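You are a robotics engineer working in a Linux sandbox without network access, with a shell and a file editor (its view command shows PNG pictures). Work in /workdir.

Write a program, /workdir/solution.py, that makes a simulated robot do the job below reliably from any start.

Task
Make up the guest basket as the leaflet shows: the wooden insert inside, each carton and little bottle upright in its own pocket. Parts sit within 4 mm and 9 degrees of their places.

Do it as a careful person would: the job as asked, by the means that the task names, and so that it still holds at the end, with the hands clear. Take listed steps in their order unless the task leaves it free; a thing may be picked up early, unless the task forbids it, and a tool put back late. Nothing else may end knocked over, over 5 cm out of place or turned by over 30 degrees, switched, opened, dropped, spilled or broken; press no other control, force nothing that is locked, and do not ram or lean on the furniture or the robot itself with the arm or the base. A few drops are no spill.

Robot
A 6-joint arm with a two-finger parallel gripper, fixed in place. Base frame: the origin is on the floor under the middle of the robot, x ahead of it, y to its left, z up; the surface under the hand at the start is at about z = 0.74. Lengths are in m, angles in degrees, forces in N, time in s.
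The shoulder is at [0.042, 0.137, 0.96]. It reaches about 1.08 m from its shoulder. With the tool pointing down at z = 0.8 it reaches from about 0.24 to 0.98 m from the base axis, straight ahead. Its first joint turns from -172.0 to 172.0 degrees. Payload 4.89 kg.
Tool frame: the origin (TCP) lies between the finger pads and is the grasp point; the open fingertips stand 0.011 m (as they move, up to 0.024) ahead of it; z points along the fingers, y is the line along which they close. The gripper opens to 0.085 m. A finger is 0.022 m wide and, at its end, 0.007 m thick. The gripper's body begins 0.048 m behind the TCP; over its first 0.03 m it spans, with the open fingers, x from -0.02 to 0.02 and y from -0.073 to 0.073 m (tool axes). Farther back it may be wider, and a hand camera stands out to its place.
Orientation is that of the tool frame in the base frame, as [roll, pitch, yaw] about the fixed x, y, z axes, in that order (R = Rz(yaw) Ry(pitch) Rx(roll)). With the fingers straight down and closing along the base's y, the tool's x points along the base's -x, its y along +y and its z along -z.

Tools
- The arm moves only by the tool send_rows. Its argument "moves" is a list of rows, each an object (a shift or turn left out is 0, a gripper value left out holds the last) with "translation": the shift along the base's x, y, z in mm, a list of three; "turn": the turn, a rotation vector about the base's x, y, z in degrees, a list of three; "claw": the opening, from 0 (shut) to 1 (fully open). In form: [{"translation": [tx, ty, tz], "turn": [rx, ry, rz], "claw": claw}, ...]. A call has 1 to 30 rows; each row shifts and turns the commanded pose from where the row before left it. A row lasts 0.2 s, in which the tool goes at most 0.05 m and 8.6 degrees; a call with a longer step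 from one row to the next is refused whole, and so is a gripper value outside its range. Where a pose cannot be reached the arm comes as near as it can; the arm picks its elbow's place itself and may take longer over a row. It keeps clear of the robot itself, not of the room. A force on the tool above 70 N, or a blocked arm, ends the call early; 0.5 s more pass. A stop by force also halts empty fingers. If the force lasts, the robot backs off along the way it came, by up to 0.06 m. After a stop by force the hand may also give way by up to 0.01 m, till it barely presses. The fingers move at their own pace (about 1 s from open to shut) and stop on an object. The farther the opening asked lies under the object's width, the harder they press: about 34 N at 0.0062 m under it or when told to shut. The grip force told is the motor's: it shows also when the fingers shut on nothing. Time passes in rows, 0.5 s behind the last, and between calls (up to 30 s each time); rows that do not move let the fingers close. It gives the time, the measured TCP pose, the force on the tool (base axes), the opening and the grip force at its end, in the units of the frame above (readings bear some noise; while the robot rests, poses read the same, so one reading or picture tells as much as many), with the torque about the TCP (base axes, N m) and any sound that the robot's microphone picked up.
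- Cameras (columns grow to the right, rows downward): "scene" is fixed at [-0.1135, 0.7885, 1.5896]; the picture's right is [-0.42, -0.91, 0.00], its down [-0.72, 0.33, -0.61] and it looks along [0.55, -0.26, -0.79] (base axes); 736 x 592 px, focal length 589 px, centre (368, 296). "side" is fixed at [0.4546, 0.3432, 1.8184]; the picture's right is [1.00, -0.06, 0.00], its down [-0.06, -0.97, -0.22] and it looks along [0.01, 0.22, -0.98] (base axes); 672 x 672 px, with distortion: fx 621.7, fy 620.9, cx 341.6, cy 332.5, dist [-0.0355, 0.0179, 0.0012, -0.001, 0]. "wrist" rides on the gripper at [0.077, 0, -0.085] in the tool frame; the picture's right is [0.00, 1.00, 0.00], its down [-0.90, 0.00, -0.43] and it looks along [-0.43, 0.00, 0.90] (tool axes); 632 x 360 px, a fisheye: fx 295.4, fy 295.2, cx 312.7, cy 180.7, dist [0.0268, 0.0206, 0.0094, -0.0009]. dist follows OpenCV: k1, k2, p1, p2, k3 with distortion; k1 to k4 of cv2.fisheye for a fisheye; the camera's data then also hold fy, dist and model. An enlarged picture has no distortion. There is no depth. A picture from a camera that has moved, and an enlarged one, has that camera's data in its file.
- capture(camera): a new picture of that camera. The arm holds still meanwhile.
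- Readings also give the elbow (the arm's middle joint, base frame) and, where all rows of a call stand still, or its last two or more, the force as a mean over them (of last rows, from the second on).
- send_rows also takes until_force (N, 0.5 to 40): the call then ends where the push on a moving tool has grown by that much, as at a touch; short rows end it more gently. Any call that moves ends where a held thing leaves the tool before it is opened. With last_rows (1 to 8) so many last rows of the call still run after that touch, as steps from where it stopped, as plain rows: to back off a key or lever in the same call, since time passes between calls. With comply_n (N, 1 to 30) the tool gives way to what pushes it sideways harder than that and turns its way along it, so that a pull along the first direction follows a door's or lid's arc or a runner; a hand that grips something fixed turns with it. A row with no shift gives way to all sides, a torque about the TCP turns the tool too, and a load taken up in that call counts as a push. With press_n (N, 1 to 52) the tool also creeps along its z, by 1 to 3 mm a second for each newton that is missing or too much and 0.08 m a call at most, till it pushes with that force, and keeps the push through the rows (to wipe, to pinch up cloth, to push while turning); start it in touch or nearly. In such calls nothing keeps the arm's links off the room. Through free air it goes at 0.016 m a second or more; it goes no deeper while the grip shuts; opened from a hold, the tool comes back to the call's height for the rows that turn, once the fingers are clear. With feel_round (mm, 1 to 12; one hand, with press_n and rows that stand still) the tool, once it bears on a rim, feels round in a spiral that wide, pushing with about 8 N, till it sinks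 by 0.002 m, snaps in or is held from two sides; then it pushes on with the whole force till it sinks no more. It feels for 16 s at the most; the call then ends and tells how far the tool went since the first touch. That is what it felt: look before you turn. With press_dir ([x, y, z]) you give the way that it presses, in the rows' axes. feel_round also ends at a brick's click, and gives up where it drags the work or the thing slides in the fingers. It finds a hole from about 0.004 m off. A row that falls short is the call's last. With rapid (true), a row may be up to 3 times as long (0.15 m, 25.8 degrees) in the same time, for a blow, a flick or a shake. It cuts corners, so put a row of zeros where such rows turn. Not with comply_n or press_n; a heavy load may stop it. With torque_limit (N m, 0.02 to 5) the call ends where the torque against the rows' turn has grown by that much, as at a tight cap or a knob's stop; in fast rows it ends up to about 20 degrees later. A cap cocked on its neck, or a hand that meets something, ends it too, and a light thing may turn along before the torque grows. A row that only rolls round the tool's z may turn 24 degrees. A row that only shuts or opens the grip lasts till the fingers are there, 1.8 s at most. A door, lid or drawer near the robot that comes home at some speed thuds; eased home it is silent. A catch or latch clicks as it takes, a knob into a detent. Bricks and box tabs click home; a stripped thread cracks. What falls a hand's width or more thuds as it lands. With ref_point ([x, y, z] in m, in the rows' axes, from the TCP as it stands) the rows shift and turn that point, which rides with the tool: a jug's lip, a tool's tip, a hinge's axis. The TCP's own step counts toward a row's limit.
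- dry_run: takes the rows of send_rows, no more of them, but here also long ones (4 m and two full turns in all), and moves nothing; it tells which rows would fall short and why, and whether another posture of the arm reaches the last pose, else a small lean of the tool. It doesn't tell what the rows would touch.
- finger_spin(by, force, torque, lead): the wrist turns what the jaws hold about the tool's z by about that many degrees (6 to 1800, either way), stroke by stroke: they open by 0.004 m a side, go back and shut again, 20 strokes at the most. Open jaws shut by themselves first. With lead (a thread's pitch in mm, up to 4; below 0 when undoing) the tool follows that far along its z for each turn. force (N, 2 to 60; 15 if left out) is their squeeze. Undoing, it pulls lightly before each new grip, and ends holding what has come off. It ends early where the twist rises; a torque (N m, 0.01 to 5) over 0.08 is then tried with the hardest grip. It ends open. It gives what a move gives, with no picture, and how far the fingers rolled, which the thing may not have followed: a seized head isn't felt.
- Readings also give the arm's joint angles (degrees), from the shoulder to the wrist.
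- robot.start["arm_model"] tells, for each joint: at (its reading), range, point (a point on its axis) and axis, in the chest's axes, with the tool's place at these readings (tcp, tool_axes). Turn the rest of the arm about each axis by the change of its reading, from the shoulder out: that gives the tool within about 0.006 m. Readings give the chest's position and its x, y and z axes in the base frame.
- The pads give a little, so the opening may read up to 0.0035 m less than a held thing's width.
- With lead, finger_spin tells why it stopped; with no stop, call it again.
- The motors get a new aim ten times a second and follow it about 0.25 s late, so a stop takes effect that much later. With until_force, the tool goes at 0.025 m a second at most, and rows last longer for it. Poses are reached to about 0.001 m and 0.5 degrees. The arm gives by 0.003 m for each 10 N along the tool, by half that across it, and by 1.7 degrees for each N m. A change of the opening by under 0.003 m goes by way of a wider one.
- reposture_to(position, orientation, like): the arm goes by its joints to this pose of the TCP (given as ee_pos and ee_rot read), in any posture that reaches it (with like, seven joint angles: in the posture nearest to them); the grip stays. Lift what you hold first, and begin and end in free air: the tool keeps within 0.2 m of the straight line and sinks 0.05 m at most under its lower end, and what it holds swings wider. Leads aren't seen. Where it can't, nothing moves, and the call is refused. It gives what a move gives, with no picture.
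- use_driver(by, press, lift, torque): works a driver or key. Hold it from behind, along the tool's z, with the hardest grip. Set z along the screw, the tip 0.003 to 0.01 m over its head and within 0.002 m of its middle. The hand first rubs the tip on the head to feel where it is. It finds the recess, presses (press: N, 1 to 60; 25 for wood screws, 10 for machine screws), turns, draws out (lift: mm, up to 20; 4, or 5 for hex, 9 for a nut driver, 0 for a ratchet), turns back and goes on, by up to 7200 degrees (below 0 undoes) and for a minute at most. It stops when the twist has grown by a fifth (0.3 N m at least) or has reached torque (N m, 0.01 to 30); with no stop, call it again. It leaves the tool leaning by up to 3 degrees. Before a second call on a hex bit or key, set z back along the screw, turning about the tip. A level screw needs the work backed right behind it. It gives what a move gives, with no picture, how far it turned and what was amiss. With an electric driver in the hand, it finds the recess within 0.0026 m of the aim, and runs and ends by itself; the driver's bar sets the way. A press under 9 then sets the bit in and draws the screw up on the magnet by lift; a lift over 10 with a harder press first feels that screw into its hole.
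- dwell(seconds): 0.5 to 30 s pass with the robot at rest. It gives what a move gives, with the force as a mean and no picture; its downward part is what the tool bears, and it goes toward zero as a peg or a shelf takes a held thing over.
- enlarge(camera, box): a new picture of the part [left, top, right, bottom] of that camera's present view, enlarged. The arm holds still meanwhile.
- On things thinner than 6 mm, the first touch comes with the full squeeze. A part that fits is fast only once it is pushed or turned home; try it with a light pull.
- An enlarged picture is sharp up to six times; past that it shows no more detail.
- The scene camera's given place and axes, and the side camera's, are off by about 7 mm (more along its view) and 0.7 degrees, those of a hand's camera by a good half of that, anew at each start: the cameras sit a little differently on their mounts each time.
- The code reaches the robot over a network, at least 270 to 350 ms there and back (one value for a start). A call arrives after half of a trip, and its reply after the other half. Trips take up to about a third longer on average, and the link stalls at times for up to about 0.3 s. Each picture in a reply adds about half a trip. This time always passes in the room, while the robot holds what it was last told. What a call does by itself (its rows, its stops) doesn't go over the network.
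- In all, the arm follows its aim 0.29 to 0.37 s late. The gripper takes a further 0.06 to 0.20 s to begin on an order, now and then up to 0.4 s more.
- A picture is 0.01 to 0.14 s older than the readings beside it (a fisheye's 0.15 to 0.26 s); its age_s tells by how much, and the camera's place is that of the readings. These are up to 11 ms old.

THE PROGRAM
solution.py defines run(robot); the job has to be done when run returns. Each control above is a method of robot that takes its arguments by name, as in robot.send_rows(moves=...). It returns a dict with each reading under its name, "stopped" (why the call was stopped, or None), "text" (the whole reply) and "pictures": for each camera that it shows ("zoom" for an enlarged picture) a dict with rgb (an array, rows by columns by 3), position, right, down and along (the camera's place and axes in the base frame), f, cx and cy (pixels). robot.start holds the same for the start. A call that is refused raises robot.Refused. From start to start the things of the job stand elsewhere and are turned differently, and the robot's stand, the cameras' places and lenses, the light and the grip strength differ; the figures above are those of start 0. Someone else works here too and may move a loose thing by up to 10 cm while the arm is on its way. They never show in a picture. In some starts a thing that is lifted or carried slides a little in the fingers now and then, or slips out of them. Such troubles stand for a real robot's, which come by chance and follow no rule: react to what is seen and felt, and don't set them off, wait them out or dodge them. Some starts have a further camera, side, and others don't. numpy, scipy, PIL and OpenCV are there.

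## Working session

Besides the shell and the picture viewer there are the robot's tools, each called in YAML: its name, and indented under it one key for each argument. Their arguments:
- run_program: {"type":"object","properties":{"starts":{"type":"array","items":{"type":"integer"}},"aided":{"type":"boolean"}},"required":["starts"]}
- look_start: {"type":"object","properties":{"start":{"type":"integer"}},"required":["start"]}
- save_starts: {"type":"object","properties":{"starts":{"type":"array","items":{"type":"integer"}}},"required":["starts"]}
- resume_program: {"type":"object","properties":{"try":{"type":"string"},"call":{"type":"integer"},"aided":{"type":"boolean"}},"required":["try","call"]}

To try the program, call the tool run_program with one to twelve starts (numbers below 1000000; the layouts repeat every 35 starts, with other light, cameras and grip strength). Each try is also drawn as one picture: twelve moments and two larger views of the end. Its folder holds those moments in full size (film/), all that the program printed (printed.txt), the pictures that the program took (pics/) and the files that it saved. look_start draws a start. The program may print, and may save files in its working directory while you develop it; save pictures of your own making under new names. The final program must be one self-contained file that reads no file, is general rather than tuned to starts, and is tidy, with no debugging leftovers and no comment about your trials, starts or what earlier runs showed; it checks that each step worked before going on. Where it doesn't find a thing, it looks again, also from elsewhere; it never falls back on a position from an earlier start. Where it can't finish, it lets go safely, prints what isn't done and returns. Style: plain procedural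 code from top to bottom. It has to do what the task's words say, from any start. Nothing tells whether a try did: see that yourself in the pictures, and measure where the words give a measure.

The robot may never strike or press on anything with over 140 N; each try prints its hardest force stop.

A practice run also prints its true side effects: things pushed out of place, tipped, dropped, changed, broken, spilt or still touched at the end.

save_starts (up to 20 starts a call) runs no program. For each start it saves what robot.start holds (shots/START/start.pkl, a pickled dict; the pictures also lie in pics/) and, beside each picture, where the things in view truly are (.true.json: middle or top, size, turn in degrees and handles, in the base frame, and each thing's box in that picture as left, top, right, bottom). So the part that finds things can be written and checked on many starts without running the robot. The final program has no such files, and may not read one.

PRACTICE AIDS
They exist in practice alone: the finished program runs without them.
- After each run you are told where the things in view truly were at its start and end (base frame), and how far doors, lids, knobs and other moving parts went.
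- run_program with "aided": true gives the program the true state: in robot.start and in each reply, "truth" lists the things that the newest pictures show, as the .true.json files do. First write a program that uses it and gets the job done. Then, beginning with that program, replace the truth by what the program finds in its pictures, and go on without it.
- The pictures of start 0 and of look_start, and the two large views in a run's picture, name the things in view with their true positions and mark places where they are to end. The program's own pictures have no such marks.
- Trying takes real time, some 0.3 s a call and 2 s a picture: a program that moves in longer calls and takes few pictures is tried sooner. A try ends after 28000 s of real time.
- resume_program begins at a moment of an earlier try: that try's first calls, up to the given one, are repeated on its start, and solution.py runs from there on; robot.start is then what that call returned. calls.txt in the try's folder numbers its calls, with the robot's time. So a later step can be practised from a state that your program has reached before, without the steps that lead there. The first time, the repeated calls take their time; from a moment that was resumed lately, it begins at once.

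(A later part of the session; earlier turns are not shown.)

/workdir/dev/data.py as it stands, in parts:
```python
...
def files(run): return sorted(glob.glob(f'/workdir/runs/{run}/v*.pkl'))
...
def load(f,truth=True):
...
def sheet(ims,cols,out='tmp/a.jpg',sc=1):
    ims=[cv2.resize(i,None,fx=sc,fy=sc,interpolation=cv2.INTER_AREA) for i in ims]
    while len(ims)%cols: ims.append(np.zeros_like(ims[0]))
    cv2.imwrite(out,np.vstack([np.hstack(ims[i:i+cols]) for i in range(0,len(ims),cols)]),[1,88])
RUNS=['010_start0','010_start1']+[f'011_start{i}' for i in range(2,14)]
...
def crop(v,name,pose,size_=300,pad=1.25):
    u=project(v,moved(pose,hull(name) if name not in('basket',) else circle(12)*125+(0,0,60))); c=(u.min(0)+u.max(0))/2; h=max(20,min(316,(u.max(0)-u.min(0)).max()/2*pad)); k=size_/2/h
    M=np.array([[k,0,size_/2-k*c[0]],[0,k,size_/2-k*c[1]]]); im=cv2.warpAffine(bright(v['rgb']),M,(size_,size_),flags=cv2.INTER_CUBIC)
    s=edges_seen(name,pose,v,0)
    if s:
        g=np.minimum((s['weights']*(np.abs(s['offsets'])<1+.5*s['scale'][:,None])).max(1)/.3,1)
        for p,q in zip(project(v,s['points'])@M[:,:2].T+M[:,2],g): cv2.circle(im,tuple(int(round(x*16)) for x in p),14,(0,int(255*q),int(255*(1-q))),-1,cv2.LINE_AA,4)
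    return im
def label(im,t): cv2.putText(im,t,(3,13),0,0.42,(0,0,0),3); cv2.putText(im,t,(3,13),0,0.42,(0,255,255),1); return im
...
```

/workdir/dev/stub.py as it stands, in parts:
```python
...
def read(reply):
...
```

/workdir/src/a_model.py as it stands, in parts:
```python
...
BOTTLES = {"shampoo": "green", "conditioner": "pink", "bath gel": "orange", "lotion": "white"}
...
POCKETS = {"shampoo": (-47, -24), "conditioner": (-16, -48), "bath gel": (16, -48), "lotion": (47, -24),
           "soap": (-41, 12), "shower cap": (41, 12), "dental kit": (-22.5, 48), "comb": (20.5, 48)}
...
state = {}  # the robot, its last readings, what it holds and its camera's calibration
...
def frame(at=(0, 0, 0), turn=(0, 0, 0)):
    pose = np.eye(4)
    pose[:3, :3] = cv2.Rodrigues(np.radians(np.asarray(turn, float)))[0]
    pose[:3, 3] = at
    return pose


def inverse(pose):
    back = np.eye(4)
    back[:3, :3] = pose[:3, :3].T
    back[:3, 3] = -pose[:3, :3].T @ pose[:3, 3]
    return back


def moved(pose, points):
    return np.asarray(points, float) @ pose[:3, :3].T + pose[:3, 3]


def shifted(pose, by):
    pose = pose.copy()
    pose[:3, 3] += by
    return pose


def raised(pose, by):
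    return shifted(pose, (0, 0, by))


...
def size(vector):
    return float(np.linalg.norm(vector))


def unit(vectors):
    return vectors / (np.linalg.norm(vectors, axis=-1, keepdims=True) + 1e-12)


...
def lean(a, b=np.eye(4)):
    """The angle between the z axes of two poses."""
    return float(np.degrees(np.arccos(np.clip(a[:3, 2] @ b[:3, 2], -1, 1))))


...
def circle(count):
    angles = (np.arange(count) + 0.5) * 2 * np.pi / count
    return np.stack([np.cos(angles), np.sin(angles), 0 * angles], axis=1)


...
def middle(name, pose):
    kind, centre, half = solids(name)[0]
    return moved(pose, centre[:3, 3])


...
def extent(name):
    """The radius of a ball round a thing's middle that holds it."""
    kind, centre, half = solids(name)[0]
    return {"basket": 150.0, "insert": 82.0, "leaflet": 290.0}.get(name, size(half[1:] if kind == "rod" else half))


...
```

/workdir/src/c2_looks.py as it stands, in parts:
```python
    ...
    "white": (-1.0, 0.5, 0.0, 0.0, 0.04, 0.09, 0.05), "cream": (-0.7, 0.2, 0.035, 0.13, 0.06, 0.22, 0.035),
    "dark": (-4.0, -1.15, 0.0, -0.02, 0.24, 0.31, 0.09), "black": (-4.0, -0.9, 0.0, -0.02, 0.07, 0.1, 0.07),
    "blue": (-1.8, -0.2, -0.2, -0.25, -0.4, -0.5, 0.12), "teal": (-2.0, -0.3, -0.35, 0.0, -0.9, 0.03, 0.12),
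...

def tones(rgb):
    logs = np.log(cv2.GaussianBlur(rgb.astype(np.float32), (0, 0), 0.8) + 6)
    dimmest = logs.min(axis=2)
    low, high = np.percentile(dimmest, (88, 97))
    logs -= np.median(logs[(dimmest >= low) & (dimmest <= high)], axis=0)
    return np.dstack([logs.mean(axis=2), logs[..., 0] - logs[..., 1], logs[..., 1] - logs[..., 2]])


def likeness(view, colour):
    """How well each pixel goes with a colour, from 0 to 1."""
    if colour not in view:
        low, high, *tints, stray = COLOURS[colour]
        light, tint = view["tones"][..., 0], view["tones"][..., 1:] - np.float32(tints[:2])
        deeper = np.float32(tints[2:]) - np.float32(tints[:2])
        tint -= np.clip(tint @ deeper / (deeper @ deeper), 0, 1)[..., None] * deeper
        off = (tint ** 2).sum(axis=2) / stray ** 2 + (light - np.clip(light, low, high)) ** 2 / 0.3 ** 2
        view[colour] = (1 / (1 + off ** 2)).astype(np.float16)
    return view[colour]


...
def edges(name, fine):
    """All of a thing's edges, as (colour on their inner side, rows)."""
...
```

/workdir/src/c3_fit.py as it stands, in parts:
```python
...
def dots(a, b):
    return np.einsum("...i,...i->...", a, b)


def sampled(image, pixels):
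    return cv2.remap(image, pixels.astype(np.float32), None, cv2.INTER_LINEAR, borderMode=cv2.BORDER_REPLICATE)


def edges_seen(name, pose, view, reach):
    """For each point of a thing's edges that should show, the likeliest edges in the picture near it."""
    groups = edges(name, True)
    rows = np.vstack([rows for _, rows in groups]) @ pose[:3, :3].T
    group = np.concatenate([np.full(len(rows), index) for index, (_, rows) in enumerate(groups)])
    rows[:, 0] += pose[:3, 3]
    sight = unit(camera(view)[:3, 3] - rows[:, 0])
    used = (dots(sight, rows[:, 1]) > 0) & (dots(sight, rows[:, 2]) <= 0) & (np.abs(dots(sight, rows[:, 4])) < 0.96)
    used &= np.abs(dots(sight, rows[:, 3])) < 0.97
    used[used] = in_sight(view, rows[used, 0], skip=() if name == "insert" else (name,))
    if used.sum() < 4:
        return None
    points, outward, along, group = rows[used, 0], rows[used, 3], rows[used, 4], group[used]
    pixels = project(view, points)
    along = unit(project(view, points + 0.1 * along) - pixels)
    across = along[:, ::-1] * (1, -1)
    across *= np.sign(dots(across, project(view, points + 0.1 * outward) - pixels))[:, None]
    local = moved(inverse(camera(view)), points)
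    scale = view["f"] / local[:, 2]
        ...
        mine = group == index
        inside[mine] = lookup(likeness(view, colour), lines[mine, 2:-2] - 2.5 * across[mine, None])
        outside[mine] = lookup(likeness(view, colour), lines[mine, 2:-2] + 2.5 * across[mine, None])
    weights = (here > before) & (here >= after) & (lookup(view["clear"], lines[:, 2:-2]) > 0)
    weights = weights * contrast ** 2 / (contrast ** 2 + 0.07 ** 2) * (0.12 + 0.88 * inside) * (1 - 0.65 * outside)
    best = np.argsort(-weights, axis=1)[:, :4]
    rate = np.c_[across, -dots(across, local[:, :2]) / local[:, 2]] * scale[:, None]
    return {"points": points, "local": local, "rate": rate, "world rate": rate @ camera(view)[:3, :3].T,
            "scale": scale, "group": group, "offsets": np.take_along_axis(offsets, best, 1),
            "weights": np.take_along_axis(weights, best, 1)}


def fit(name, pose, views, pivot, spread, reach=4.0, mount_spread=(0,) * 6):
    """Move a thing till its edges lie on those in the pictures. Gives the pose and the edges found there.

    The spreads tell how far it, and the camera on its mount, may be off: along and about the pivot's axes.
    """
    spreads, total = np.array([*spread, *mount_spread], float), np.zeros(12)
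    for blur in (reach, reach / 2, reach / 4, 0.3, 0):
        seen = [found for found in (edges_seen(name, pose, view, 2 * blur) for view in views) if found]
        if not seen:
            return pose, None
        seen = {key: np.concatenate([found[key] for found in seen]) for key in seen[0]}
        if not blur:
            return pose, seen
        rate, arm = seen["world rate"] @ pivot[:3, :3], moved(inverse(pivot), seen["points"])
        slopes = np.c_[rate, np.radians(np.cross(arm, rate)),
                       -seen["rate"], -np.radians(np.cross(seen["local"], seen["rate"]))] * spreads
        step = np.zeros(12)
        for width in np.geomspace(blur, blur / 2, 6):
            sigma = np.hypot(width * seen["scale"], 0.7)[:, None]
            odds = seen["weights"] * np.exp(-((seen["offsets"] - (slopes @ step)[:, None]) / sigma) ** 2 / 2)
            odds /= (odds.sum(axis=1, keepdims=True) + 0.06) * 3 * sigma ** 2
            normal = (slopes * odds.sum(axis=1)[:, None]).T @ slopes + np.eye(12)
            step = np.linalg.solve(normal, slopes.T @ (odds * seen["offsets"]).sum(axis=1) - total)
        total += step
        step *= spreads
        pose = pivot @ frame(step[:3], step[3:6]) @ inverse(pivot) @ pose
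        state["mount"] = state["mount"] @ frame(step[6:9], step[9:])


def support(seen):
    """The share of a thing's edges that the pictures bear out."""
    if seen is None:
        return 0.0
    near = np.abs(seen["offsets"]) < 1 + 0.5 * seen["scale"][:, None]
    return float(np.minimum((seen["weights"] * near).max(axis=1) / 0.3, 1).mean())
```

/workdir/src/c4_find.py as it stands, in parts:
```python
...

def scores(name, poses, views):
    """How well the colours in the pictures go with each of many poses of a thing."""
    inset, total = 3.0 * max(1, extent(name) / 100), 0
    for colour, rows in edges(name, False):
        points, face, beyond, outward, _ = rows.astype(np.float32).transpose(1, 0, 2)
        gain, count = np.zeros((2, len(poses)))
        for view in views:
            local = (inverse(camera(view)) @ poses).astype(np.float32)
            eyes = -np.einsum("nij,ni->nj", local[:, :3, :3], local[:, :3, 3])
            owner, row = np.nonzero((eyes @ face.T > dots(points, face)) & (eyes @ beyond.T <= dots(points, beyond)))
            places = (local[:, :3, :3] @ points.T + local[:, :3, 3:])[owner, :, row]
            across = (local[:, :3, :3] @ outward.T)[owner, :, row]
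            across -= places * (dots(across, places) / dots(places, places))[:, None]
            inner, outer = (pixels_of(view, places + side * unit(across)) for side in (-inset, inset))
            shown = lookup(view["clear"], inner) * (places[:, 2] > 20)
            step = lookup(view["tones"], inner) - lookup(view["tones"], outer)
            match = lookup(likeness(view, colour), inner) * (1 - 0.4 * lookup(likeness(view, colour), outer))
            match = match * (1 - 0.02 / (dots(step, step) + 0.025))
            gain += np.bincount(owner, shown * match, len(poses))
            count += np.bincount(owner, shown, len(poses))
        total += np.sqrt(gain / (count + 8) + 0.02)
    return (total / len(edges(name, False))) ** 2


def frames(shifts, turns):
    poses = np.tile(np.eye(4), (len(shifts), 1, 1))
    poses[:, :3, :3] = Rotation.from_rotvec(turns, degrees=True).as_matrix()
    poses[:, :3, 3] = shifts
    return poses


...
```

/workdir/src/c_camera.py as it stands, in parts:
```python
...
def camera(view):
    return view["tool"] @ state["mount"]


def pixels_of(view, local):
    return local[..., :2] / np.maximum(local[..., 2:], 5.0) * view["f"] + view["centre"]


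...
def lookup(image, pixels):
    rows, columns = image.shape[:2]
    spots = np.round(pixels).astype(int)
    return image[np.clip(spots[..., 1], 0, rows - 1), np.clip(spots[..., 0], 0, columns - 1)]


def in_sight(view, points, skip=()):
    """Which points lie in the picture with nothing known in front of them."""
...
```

View /workdir/tmp/a.jpg

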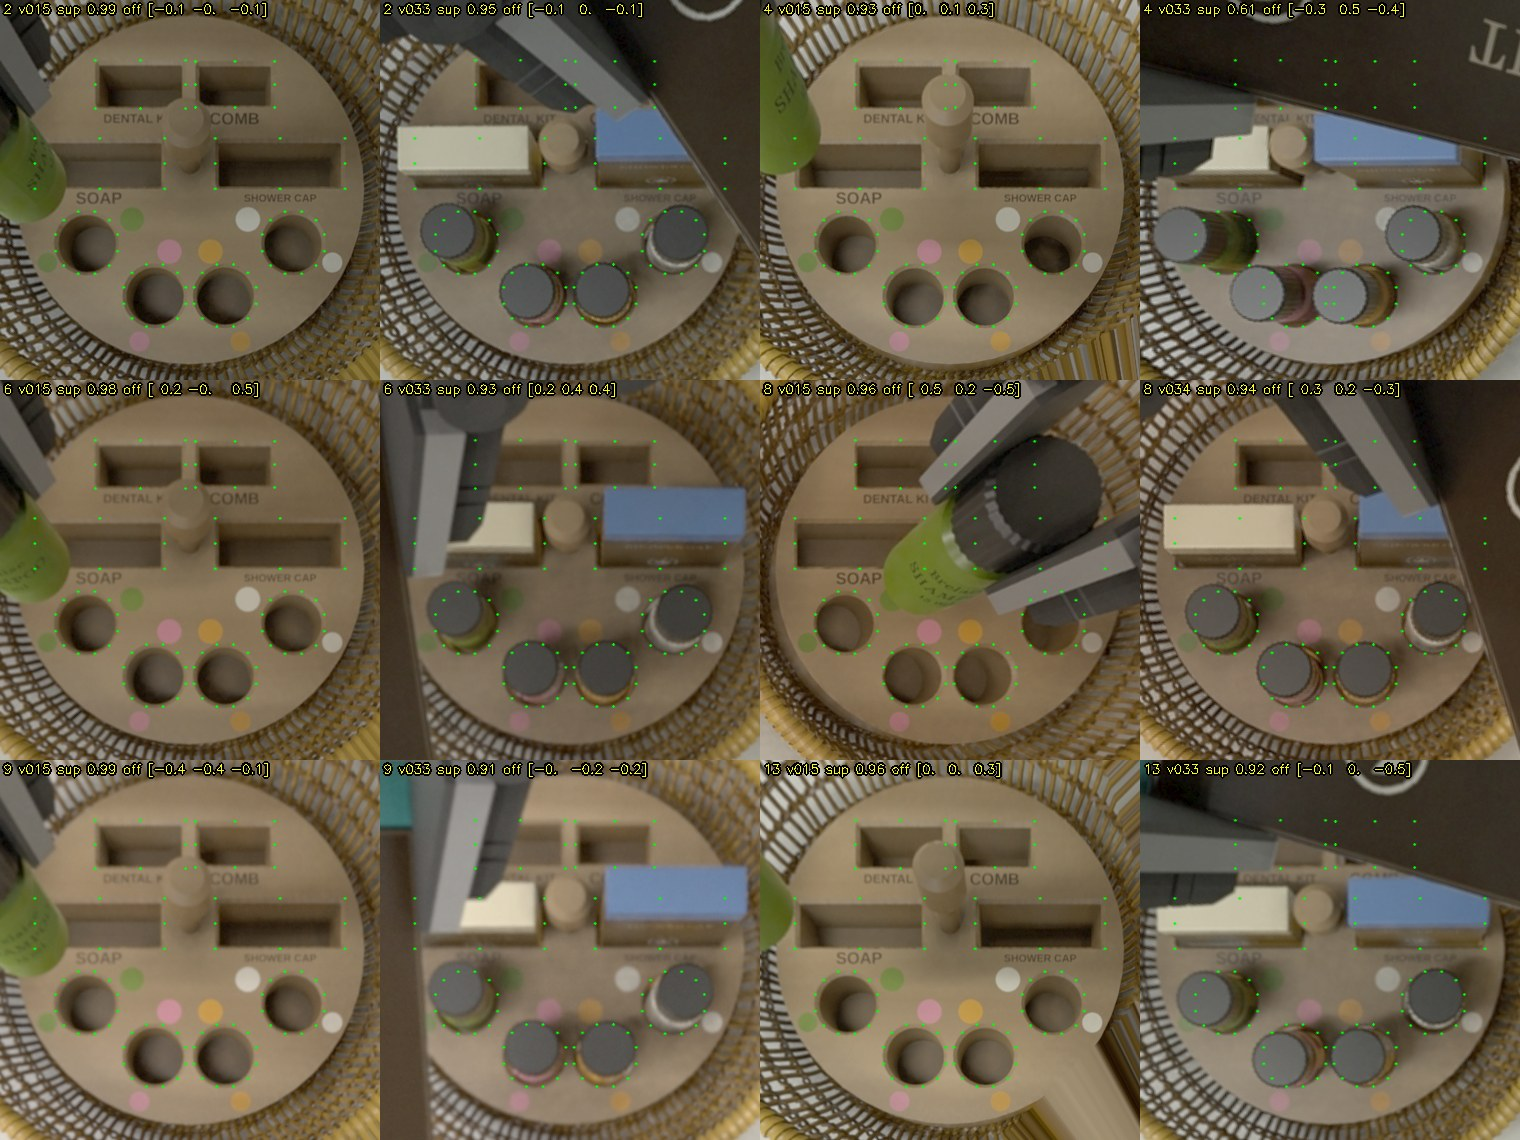

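```bash
cd /workdir; export OMP_NUM_THREADS=1 OPENBLAS_NUM_THREADS=1
cat > tmp/wb.py <<'E'
exec(open('dev/data.py').read())
for r in (2,4,5,9,12):
    o=[]
    for f in files(RUNS[r])[:44]:
        rgb=cv2.imread(f[:-3]+'png')[:,:,::-1]
        logs = np.log(cv2.GaussianBlur(rgb.astype(np.float32), (0, 0), 0.8) + 6)
        d = logs.min(axis=2); low, high = np.percentile(d, (88, 97))
        w=np.median(logs[(d >= low) & (d <= high)], axis=0)
        o.append((w.mean(),w[0]-w[1],w[1]-w[2]))
    o=np.array(o)
    print(r,'L',' '.join('%d'%(100*x) for x in o[:,0]-o[:6,0].mean()))
    print('  rg',' '.join('%d'%round(100*x) for x in o[:,1]))
    print('  gb',' '.join('%d'%round(100*x) for x in o[:,2]))
E
timeout 500 python3 -u tmp/wb.py
```

```text
2 L -5 -19 0 8 8 7 5 1 0 -1 0 -1 -16 -13 5 -13 -1 -6 -6 -5 0 -6 0 7 -23 -29 -8 -1 -9 -23 -14 -21 -20 -13 -9 -11 -8 0 -10 -5 -10 -3 -1 0
  rg -2 -2 -2 -3 -2 -3 -2 -3 -2 -3 -3 -2 -2 -2 -2 -2 -2 -3 -2 -2 -3 -2 -2 -3 -1 -1 -2 -2 -2 -2 -1 -1 -3 -2 -2 -2 -2 -2 -2 -2 -1 -2 -2 -2
  gb 5 6 5 5 4 4 4 5 5 4 4 5 5 5 4 5 5 5 5 5 5 5 5 4 7 7 5 5 5 6 6 6 6 6 6 6 6 5 6 6 6 5 5 5
4 L 2 10 1 5 -4 -15 4 -8 0 -10 -16 -11 -27 -22 -4 2 0 -3 7 -5 3 4 -4 -1 -11 -7 -16 5 0 -13 -5 -12 -16 -7 -15 5 -14 6 -3 9 5 5
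  rg -1 -1 -1 -1 -1 -1 -1 -1 -1 -1 -1 -1 -1 -1 -1 -1 -1 -1 -1 -1 -1 -1 -1 -1 -1 -1 -1 -1 -1 -1 -1 -1 -1 -1 -1 -1 -1 -1 -1 -1 -1 -1
  gb 6 6 6 6 6 7 5 6 6 7 6 6 9 8 6 6 6 5 6 6 5 6 6 5 6 6 6 6 6 6 7 6 8 7 7 6 7 5 7 6 6 6
5 L -5 -14 -2 0 10 12 5 -1 -5 9 7 -1 7 -5 -13 -6 -5 3 0 -3 -15 0 5 -3 -7 6 9 5 2 7 -1 -4 -9 -4 -5 -10 -17 -2 -26 1 4 8 -22 -2
  rg 9 8 9 8 8 8 8 8 8 8 8 9 8 9 8 9 9 9 9 9 9 9 8 9 9 8 8 9 9 9 9 9 9 9 9 10 10 10 9 9 9 8 8 9
  gb 13 15 13 12 12 12 12 13 13 12 12 13 12 13 15 13 13 13 13 13 13 12 13 13 13 13 12 12 12 12 13 13 13 13 13 13 13 13 15 13 13 12 15 13
9 L 4 2 5 3 -6 -10 5 -4 4 -4 3 -1 -11 -3 9 -11 -4 8 -2 0 -3 -12 -13 3 -19 -12 -16 -4 -6 -20 -7 -17 -29 4 -9 3 -20 6 -2 -12 -7 -2 6 -2
  rg 3 3 2 3 4 4 3 3 3 3 3 3 4 4 0 3 3 0 3 3 3 4 4 3 4 4 3 3 3 4 4 4 3 3 4 3 4 1 4 4 4 3 1 3
  gb 6 6 6 6 6 7 6 6 6 6 6 6 6 6 1 6 6 3 6 6 6 7 7 6 7 7 7 6 6 8 7 7 8 6 7 6 7 6 7 6 7 6 6 6
12 L 4 11 -8 10 -3 -15 12 -3 7 10 12 1 -5 4 12 -6 -1 10 -3 5 17 4 -5 0 -1 -1 -14 -7 -4 0 5 -8 2 -16 -5 7 7 7 1 -26 -10 6 -6 8
  rg 2 2 3 2 2 2 2 3 3 2 2 3 3 3 3 3 3 2 3 3 2 3 3 2 2 3 2 3 3 3 3 3 3 2 3 3 2 3 3 2 3 3 3 3
  gb 9 9 10 9 10 10 9 10 10 9 9 10 10 10 9 10 10 9 10 10 9 9 9 11 10 10 10 11 11 10 9 10 9 10 10 9 9 9 9 10 10 9 10 9
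```

```bash
cd /workdir; export OMP_NUM_THREADS=1 OPENBLAS_NUM_THREADS=1
python3 - <<'E'
s=open('src/c2_looks.py').read()
a=s.index('def tones'); b=s.index('def likeness')
s=s[:a]+'''def tones(rgb):
    """Each pixel's brightness and tint against the table's white."""
    logs = np.log(cv2.GaussianBlur(rgb.astype(np.float32), (0, 0), 0.8) + 6)
    found = np.dstack([logs.mean(axis=2), logs[..., 0] - logs[..., 1], logs[..., 1] - logs[..., 2]])
    dimmest = logs.min(axis=2)
    low, high = np.percentile(dimmest, (88, 97))
    white = np.median(found[(dimmest >= low) & (dimmest <= high)], axis=0)
    state.setdefault("casts", []).append(white[1:])
    return found - np.float32([white[0], *np.median(state["casts"], axis=0)])


'''+s[b:]
s=s.replace('"black": (-4.0, -0.9,','"black": (-4.0, -0.8,')
open('src/c2_looks.py','w').write(s)

s=open('src/c3_fit.py').read()
s=s.replace('''    used = (dots(sight, rows[:, 1]) > 0) & (dots(sight, rows[:, 2]) <= 0) & (np.abs(dots(sight, rows[:, 4])) < 0.96)
    used &= np.abs(dots(sight, rows[:, 3])) < 0.97
    used[used] = in_sight(view, rows[used, 0], skip=() if name == "insert" else (name,))
''','''    used = (dots(sight, rows[:, 1]) > grazing(rows) / 2) & (dots(sight, rows[:, 2]) <= grazing(rows) / 2)
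    used &= (np.abs(dots(sight, rows[:, 3])) < 0.97) & (np.abs(dots(sight, rows[:, 4])) < 0.96)
    outline = used.sum()
    used[used] = in_sight(view, rows[used, 0], skip=(name,))
''')
s=s.replace('''"scale": scale, "group": group, "offsets"''','''"scale": scale, "share": [len(points) / outline], "offsets"''')
s=s.replace('''def sampled(''','''def grazing(rows):
    """The sine of the angle under which a flat face is too thin and too glossy to show its colour."""
    return 0.2 * (dots(rows[:, 1], rows[:, 2]) < 0.1)


def sampled(''')
a=s.index('def fit('); b=s.index('def support')
s=s[:a]+'''def fit(name, pose, views, pivot, spread, reach, calibrating=False):
    """Move a thing till its edges lie on those in the pictures. Gives the pose and the edges found there.

    The spread tells how far it may be off, along and about the pivot's axes. When calibrating, the
    camera moves on its mount as well, within the doubt that is left about its place.
    """
    doubt, total = np.diag([*spread, *np.zeros(6)]), np.zeros(12)
    if calibrating:
        doubt[6:, 6:] = state["mount doubt"]
    normal = np.eye(12)
    for blur in (reach, reach / 2, reach / 4, 0.3, 0):
        seen = [found for found in (edges_seen(name, pose, view, 2 * blur) for view in views) if found]
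        seen = {key: np.concatenate([found[key] for found in seen]) for key in seen[0]} if seen else None
        if not seen or not blur:
            break
        rate, arm = seen["world rate"] @ pivot[:3, :3], moved(inverse(pivot), seen["points"])
        slopes = np.c_[rate, np.radians(np.cross(arm, rate)),
                       -seen["rate"], -np.radians(np.cross(seen["local"], seen["rate"]))] @ doubt
        step = np.zeros(12)
        for width in np.geomspace(blur, blur / 2, 6):
            sigma = np.hypot(width * seen["scale"], 0.7)[:, None]
            odds = seen["weights"] * np.exp(-((seen["offsets"] - (slopes @ step)[:, None]) / sigma) ** 2 / 2)
            odds /= (odds.sum(axis=1, keepdims=True) + 0.06) * 3 * sigma ** 2
            normal = (slopes * odds.sum(axis=1)[:, None]).T @ slopes + np.eye(12)
            step = np.linalg.solve(normal, slopes.T @ (odds * seen["offsets"]).sum(axis=1) - total)
        total += step
        step = doubt @ step
        pose = pivot @ frame(step[:3], step[3:6]) @ inverse(pivot) @ pose
        state["mount"] = state["mount"] @ frame(step[6:9], step[9:])
    if calibrating:
        state["mount doubt"] = doubt[6:, 6:] @ np.linalg.cholesky(np.linalg.inv(normal)[6:, 6:])
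    return pose, seen


'''+s[b:]
open('src/c3_fit.py','w').write(s)

s=open('src/c4_find.py').read()
a=s.index('def scores'); b=s.index('def frames')
s=s[:a]+'''def scores(name, poses, views):
    """How well the colours in the pictures go with each of many poses; for one alone, hidden parts are left out."""
    inset, total = 3.0 * max(1, extent(name) / 100), 0
    for colour, rows in edges(name, False):
        points, face, beyond, outward, _ = rows.astype(np.float32).transpose(1, 0, 2)
        gain, count = np.zeros((2, len(poses)))
        for view in views:
            local = (inverse(camera(view)) @ poses).astype(np.float32)
            eyes = -np.einsum("nij,ni->nj", local[:, :3, :3], local[:, :3, 3])
            least = np.linalg.norm(eyes, axis=1)[:, None] * grazing(rows)
            owner, row = np.nonzero((eyes @ face.T - dots(points, face) > least) &
                                    (eyes @ beyond.T - dots(points, beyond) <= least))
            places = (local[:, :3, :3] @ points.T + local[:, :3, 3:])[owner, :, row]
            across = (local[:, :3, :3] @ outward.T)[owner, :, row]
            across -= places * (dots(across, places) / dots(places, places))[:, None]
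            inner, outer = (pixels_of(view, places + side * unit(across)) for side in (-inset, inset))
            shown = lookup(view["clear"], inner) * (places[:, 2] > 20)
            if len(poses) == 1:
                shown = shown * in_sight(view, moved(camera(view), places), skip=(name,))
            step = lookup(view["tones"], inner) - lookup(view["tones"], outer)
            match = lookup(likeness(view, colour), inner) * (1 - 0.4 * lookup(likeness(view, colour), outer))
            gain += np.bincount(owner, shown * match * (1 - 0.02 / (dots(step, step) + 0.025)), len(poses))
            count += np.bincount(owner, shown, len(poses))
        total += np.sqrt((gain + 1) / (count + 4))
    return (total / len(edges(name, False))) ** 2


'''+s[b:]
open('src/c4_find.py','w').write(s)
E
cat > tmp/track1.py <<'E'
exec(open('dev/data.py').read())
M=pickle.load(open('tmp/mounts.pkl','rb'))
R=np.random.default_rng(1); out=[]
for r in map(int,sys.argv[2:]):
    run=RUNS[r]; state['mount']=M[run]; state.pop('casts',None)
    F=files(run)
    if r in (5,10,11): F=F[:9]
    for f in F[:1]+F[6:]:
        v=load(f); d=v['d']
        for n,p in d['true'].items():
            if p is None or n==d['held'] or n=='leaflet': continue
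            pocket=n in POCKETS and p[2,3]>745 and lean(p)<1
            q=frame(middle(n,p)+np.r_[R.normal(size=2)*(.7 if pocket else 2),0],(0,0,R.normal()*1.5))@inverse(frame(middle(n,p)))@p
            t0=time.time()
            if pocket: g,s=fit(n,q,[v],q,(1,1,.5,2,2,2),2.5)
            else: g,s=fit(n,q,[v],frame(middle(n,q)),(5,5,0,0,0,4),4)
            if s is None: continue
            c=scores(n,g[None],[v])[0]; t0=time.time()-t0
            e=middle(n,g)-middle(n,p)
            if pocket: q=raised(q,22)
            else: q=shifted(q,circle(9)[R.integers(9)]*R.uniform(14,50))
            g2,s2=fit(n,q,[v],q,(1,1,.5,2,2,2),2.5) if pocket else fit(n,q,[v],frame(middle(n,q)),(5,5,0,0,0,4),4)
            bad=(support(s2),scores(n,g2[None],[v])[0],s2['share'][0]) if s2 and size(middle(n,g2)-middle(n,p))>6 else (0,0,0)
            out.append(dict(r=r,f=f,n=n,pocket=pocket,tag=d['tag'],held=d['held'],sup=support(s),col=c,share=s['share'][0],e=e,bad=bad,t=t0,rng=size(camera(v)[:3,3]-middle(n,p)),g=g))
pickle.dump(out,open(sys.argv[1],'wb'))
E
(timeout 570 python3 -u tmp/track1.py tmp/t1.pkl 0 2 4 6 8 10 12 & timeout 570 python3 -u tmp/track1.py tmp/t2.pkl 1 3 5 7 9 11 13; wait)
cat > tmp/track2.py <<'E'
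import pickle,numpy as np
np.set_printoptions(precision=2,suppress=True,linewidth=200)
O=pickle.load(open('tmp/t1.pkl','rb'))+pickle.load(open('tmp/t2.pkl','rb'))
for pocket in (False,True):
  for n in sorted({o['n'] for o in O}):
    L=[o for o in O if o['n']==n and o['pocket']==pocket and o['share']>(.25 if pocket else .5)]
    if not L: continue
    q=np.array([(o['sup']+o['col'])/2 for o in L]); e=np.array([np.linalg.norm(o['e']) for o in L]); b=np.array([(o['bad'][0]+o['bad'][1])/2 for o in L if o['bad'][2]>.25])
    print('%-11s'%n,'P' if pocket else ' ',len(L),'q',np.percentile(q,(0,2,10,50)),'sup',np.percentile([o['sup'] for o in L],(2,50)),'col',np.percentile([o['col'] for o in L],(2,50)),'err',np.percentile(e,(50,90,98,100)),'bad',np.percentile(b,(50,90,98,100)),'t %.2f'%np.mean([o['t'] for o in L]))
E
python3 tmp/track2.py
```

```text
basket        168 q [0.67 0.72 0.76 0.82] sup [0.72 0.85] col [0.67 0.78] err [0.45 0.98 1.37 2.48] bad [0.2  0.31 0.44 0.58] t 0.05
bath gel      69 q [0.53 0.56 0.62 0.69] sup [0.65 0.77] col [0.31 0.63] err [1.03 2.02 2.79 2.99] bad [0.08 0.19 0.35 0.46] t 0.02
comb          77 q [0.46 0.58 0.75 0.87] sup [0.71 0.98] col [0.4  0.76] err [0.66 1.66 3.26 3.68] bad [0.21 0.46 0.53 0.57] t 0.03
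conditioner   57 q [0.61 0.66 0.7  0.76] sup [0.79 0.86] col [0.36 0.66] err [0.96 1.7  2.16 2.19] bad [0.08 0.2  0.4  0.48] t 0.02
dental kit    59 q [0.54 0.69 0.77 0.87] sup [0.76 0.97] col [0.58 0.78] err [0.85 2.78 4.98 5.56] bad [0.17 0.44 0.51 0.51] t 0.03
insert        292 q [0.4  0.6  0.73 0.81] sup [0.76 0.95] col [0.45 0.67] err [0.45 0.92 1.53 2.56] bad [0.18 0.24 0.28 0.31] t 0.11
lotion        61 q [0.54 0.55 0.58 0.67] sup [0.56 0.79] col [0.38 0.54] err [1.25 2.62 3.67 3.71] bad [0.19 0.4  0.48 0.51] t 0.02
shampoo       43 q [0.59 0.64 0.71 0.76] sup [0.78 0.87] col [0.29 0.64] err [0.9  1.78 2.5  3.  ] bad [0.07 0.18 0.27 0.38] t 0.03
shower cap    38 q [0.74 0.75 0.75 0.84] sup [0.79 0.98] col [0.49 0.75] err [0.72 1.22 1.98 2.54] bad [0.14 0.39 0.44 0.48] t 0.04
soap          37 q [0.65 0.7  0.72 0.81] sup [0.79 0.98] col [0.44 0.67] err [0.73 1.57 2.53 3.62] bad [0.16 0.3  0.4  0.44] t 0.04
bath gel    P 144 q [0.31 0.5  0.56 0.64] sup [0.59 0.87] col [0.31 0.37] err [0.65 1.05 1.42 1.95] bad [0.5  0.64 0.76 0.78] t 0.02
comb        P 29 q [0.49 0.5  0.52 0.63] sup [0.55 0.73] col [0.43 0.5 ] err [0.63 1.03 1.09 1.09] bad [0.45 0.73 0.74 0.74] t 0.04
conditioner P 163 q [0.35 0.38 0.48 0.66] sup [0.57 0.94] col [0.2  0.37] err [0.61 1.08 1.5  2.17] bad [0.4  0.62 0.68 0.76] t 0.02
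dental kit  P 57 q [0.51 0.58 0.64 0.74] sup [0.66 0.9 ] col [0.46 0.61] err [0.51 0.97 1.27 1.43] bad [0.45 0.74 0.74 0.74] t 0.05
lotion      P 111 q [0.4  0.44 0.52 0.64] sup [0.58 0.88] col [0.28 0.41] err [0.67 1.28 1.76 2.14] bad [0.47 0.66 0.73 0.77] t 0.02
shampoo     P 172 q [0.28 0.43 0.49 0.63] sup [0.57 0.86] col [0.26 0.38] err [0.68 1.24 1.65 2.52] bad [0.42 0.59 0.63 0.66] t 0.03
shower cap  P 70 q [0.54 0.62 0.71 0.76] sup [0.71 0.97] col [0.44 0.51] err [0.57 1.05 2.04 2.6 ] bad [0.63 0.74 0.76 0.76] t 0.04
soap        P 88 q [0.47 0.53 0.64 0.75] sup [0.7  0.94] col [0.37 0.51] err [0.74 1.66 2.41 2.92] bad [0.58 0.74 0.76 0.76] t 0.06
```

```bash
cd /workdir; export OMP_NUM_THREADS=1 OPENBLAS_NUM_THREADS=1
cat > tmp/track3.py <<'E'
exec(open('dev/data.py').read())
M=pickle.load(open('tmp/mounts.pkl','rb'))
O=pickle.load(open('tmp/t1.pkl','rb'))+pickle.load(open('tmp/t2.pkl','rb'))
ims=[]
for names in (list(BOTTLES)[:3],['lotion'],['soap','shower cap'],['dental kit','comb']):
    L=[o for o in O if o['n'] in names and not o['pocket'] and o['tag']=='take' and o['share']>.5 and o['rng']<290 and o['r'] not in (3,5,7)]
    E=[];Z={}
    for o in L:
        state['mount']=M[RUNS[o['r']]]; v=load(o['f']); n=o['n']; p=v['d']['true'][n]
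        a=unit((middle(n,p)-camera(v)[:3,3])*(1,1,0)); E.append((o['e']@a,np.cross(a,o['e'])[2]))
        s=edges_seen(n,p,[v][0],2); loc=moved(inverse(p),s['points'])
        w=s['weights']*(np.abs(s['offsets'])<2*s['scale'][:,None]); k=w.argmax(1); off=s['offsets'][np.arange(len(k)),k]/s['scale']; ok=w.max(1)>.1
        if n in BOTTLES:
            for l,x,g,wr in zip(loc,off,ok,s['world rate']):
                side=round(float(unit(l[:2])@a[:2]))
                z=l[2]; key=('top' if z>54.9 else 'foot' if z<.5 else 'joint%.1f'%np.hypot(*l[:2]) if abs(z-39.3)<.05 else 'capflank' if z>39.3 else 'flank%d'%(z//10),side)
                Z.setdefault(key,[]).append(x if g else np.nan)
        if len(ims)<24 and L.index(o)<6: ims.append(label(crop(v,n,o['g'],250,1.2),'%d %s %s'%(o['r'],o['f'][-8:-4],o['e'].round(1))))
    E=np.array(E); print(names,len(L),'along,across mean',E.mean(0),'sd',E.std(0))
    for k in sorted(Z): print('   ',k,len(Z[k]),'found %.2f'%np.isfinite(Z[k]).mean(),'off %.2f sd %.2f'%(np.nanmedian(Z[k]),np.nanstd(Z[k])))
sheet(ims,6)
E
timeout 500 python3 -u tmp/track3.py
```

```text
['shampoo', 'conditioner', 'bath gel'] 38 along,across mean [ 0.22 -0.02] sd [0.61 0.36]
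    ('capflank', -1) 110 found 1.00 off -0.05 sd 0.46
    ('capflank', 0) 138 found 1.00 off -0.02 sd 0.45
    ('capflank', 1) 156 found 1.00 off -0.10 sd 0.46
    ('flank0', -1) 84 found 1.00 off -0.20 sd 0.54
    ('flank0', 0) 92 found 0.91 off -0.20 sd 0.63
    ('flank0', 1) 104 found 1.00 off -0.17 sd 0.47
    ('flank1', -1) 81 found 1.00 off -0.08 sd 0.69
    ('flank1', 0) 92 found 0.98 off -0.21 sd 0.80
    ('flank1', 1) 104 found 1.00 off 0.13 sd 0.64
    ('flank2', -1) 76 found 0.89 off -0.06 sd 0.64
    ('flank2', 0) 92 found 0.89 off -0.10 sd 0.72
    ('flank2', 1) 104 found 0.94 off -0.41 sd 0.75
    ('flank3', -1) 76 found 0.82 off -0.15 sd 0.65
    ('flank3', 0) 92 found 0.82 off 0.04 sd 0.48
    ('flank3', 1) 104 found 0.95 off -0.38 sd 0.46
    ('foot', -1) 119 found 0.96 off -0.22 sd 0.67
    ('foot', 0) 128 found 0.98 off -0.27 sd 0.67
    ('foot', 1) 155 found 0.97 off -0.22 sd 0.66
    ('joint11.6', -1) 109 found 0.99 off -0.51 sd 0.65
    ('joint11.6', 0) 123 found 0.98 off -0.48 sd 0.66
    ('joint11.6', 1) 142 found 0.97 off -0.36 sd 0.52
    ('joint12.1', -1) 114 found 0.96 off 0.94 sd 0.75
    ('joint12.1', 0) 124 found 0.98 off 0.96 sd 0.68
    ('joint12.1', 1) 146 found 1.00 off 0.85 sd 0.59
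    ('top', -1) 215 found 1.00 off -0.51 sd 0.44
    ('top', 0) 216 found 1.00 off -0.43 sd 0.49
    ('top', 1) 207 found 1.00 off -0.44 sd 0.45
['lotion'] 14 along,across mean [0.33 0.12] sd [0.7  0.22]
    ('capflank', -1) 72 found 1.00 off -0.11 sd 0.57
    ('capflank', 0) 24 found 1.00 off -0.14 sd 0.44
    ('capflank', 1) 65 found 1.00 off -0.02 sd 0.35
    ('flank0', -1) 44 found 0.95 off 0.01 sd 0.60
    ('flank0', 0) 20 found 1.00 off -0.10 sd 0.51
    ('flank0', 1) 40 found 0.97 off 0.11 sd 0.92
    ('flank1', -1) 46 found 0.96 off -0.10 sd 0.31
    ('flank1', 0) 20 found 1.00 off -0.04 sd 0.52
    ('flank1', 1) 44 found 0.93 off -0.29 sd 0.62
    ('flank2', -1) 48 found 1.00 off 0.04 sd 0.55
    ('flank2', 0) 20 found 1.00 off 0.04 sd 0.58
    ('flank2', 1) 44 found 0.98 off 0.07 sd 0.77
    ('flank3', -1) 48 found 0.90 off -0.49 sd 0.62
    ('flank3', 0) 20 found 0.90 off -0.14 sd 0.54
    ('flank3', 1) 44 found 0.91 off -0.67 sd 0.72
    ('foot', -1) 54 found 0.98 off 0.07 sd 0.93
    ('foot', 0) 54 found 1.00 off 0.15 sd 1.04
    ('foot', 1) 42 found 0.93 off 0.19 sd 0.96
    ('joint11.6', -1) 53 found 1.00 off -0.20 sd 0.69
    ('joint11.6', 0) 55 found 1.00 off -0.56 sd 0.42
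    ('joint11.6', 1) 44 found 1.00 off -0.51 sd 0.47
    ('joint12.1', -1) 60 found 1.00 off 0.72 sd 0.73
    ('joint12.1', 0) 57 found 0.98 off 1.02 sd 0.61
    ('joint12.1', 1) 43 found 1.00 off 0.98 sd 0.48
    ('top', -1) 82 found 1.00 off -0.45 sd 0.48
    ('top', 0) 78 found 1.00 off -0.48 sd 0.44
    ('top', 1) 79 found 1.00 off -0.46 sd 0.46
['soap', 'shower cap'] 23 along,across mean [-0.12 -0.02] sd [0.4  0.42]
['dental kit', 'comb'] 33 along,across mean [-0.12 -0.03] sd [0.5  0.45]
```

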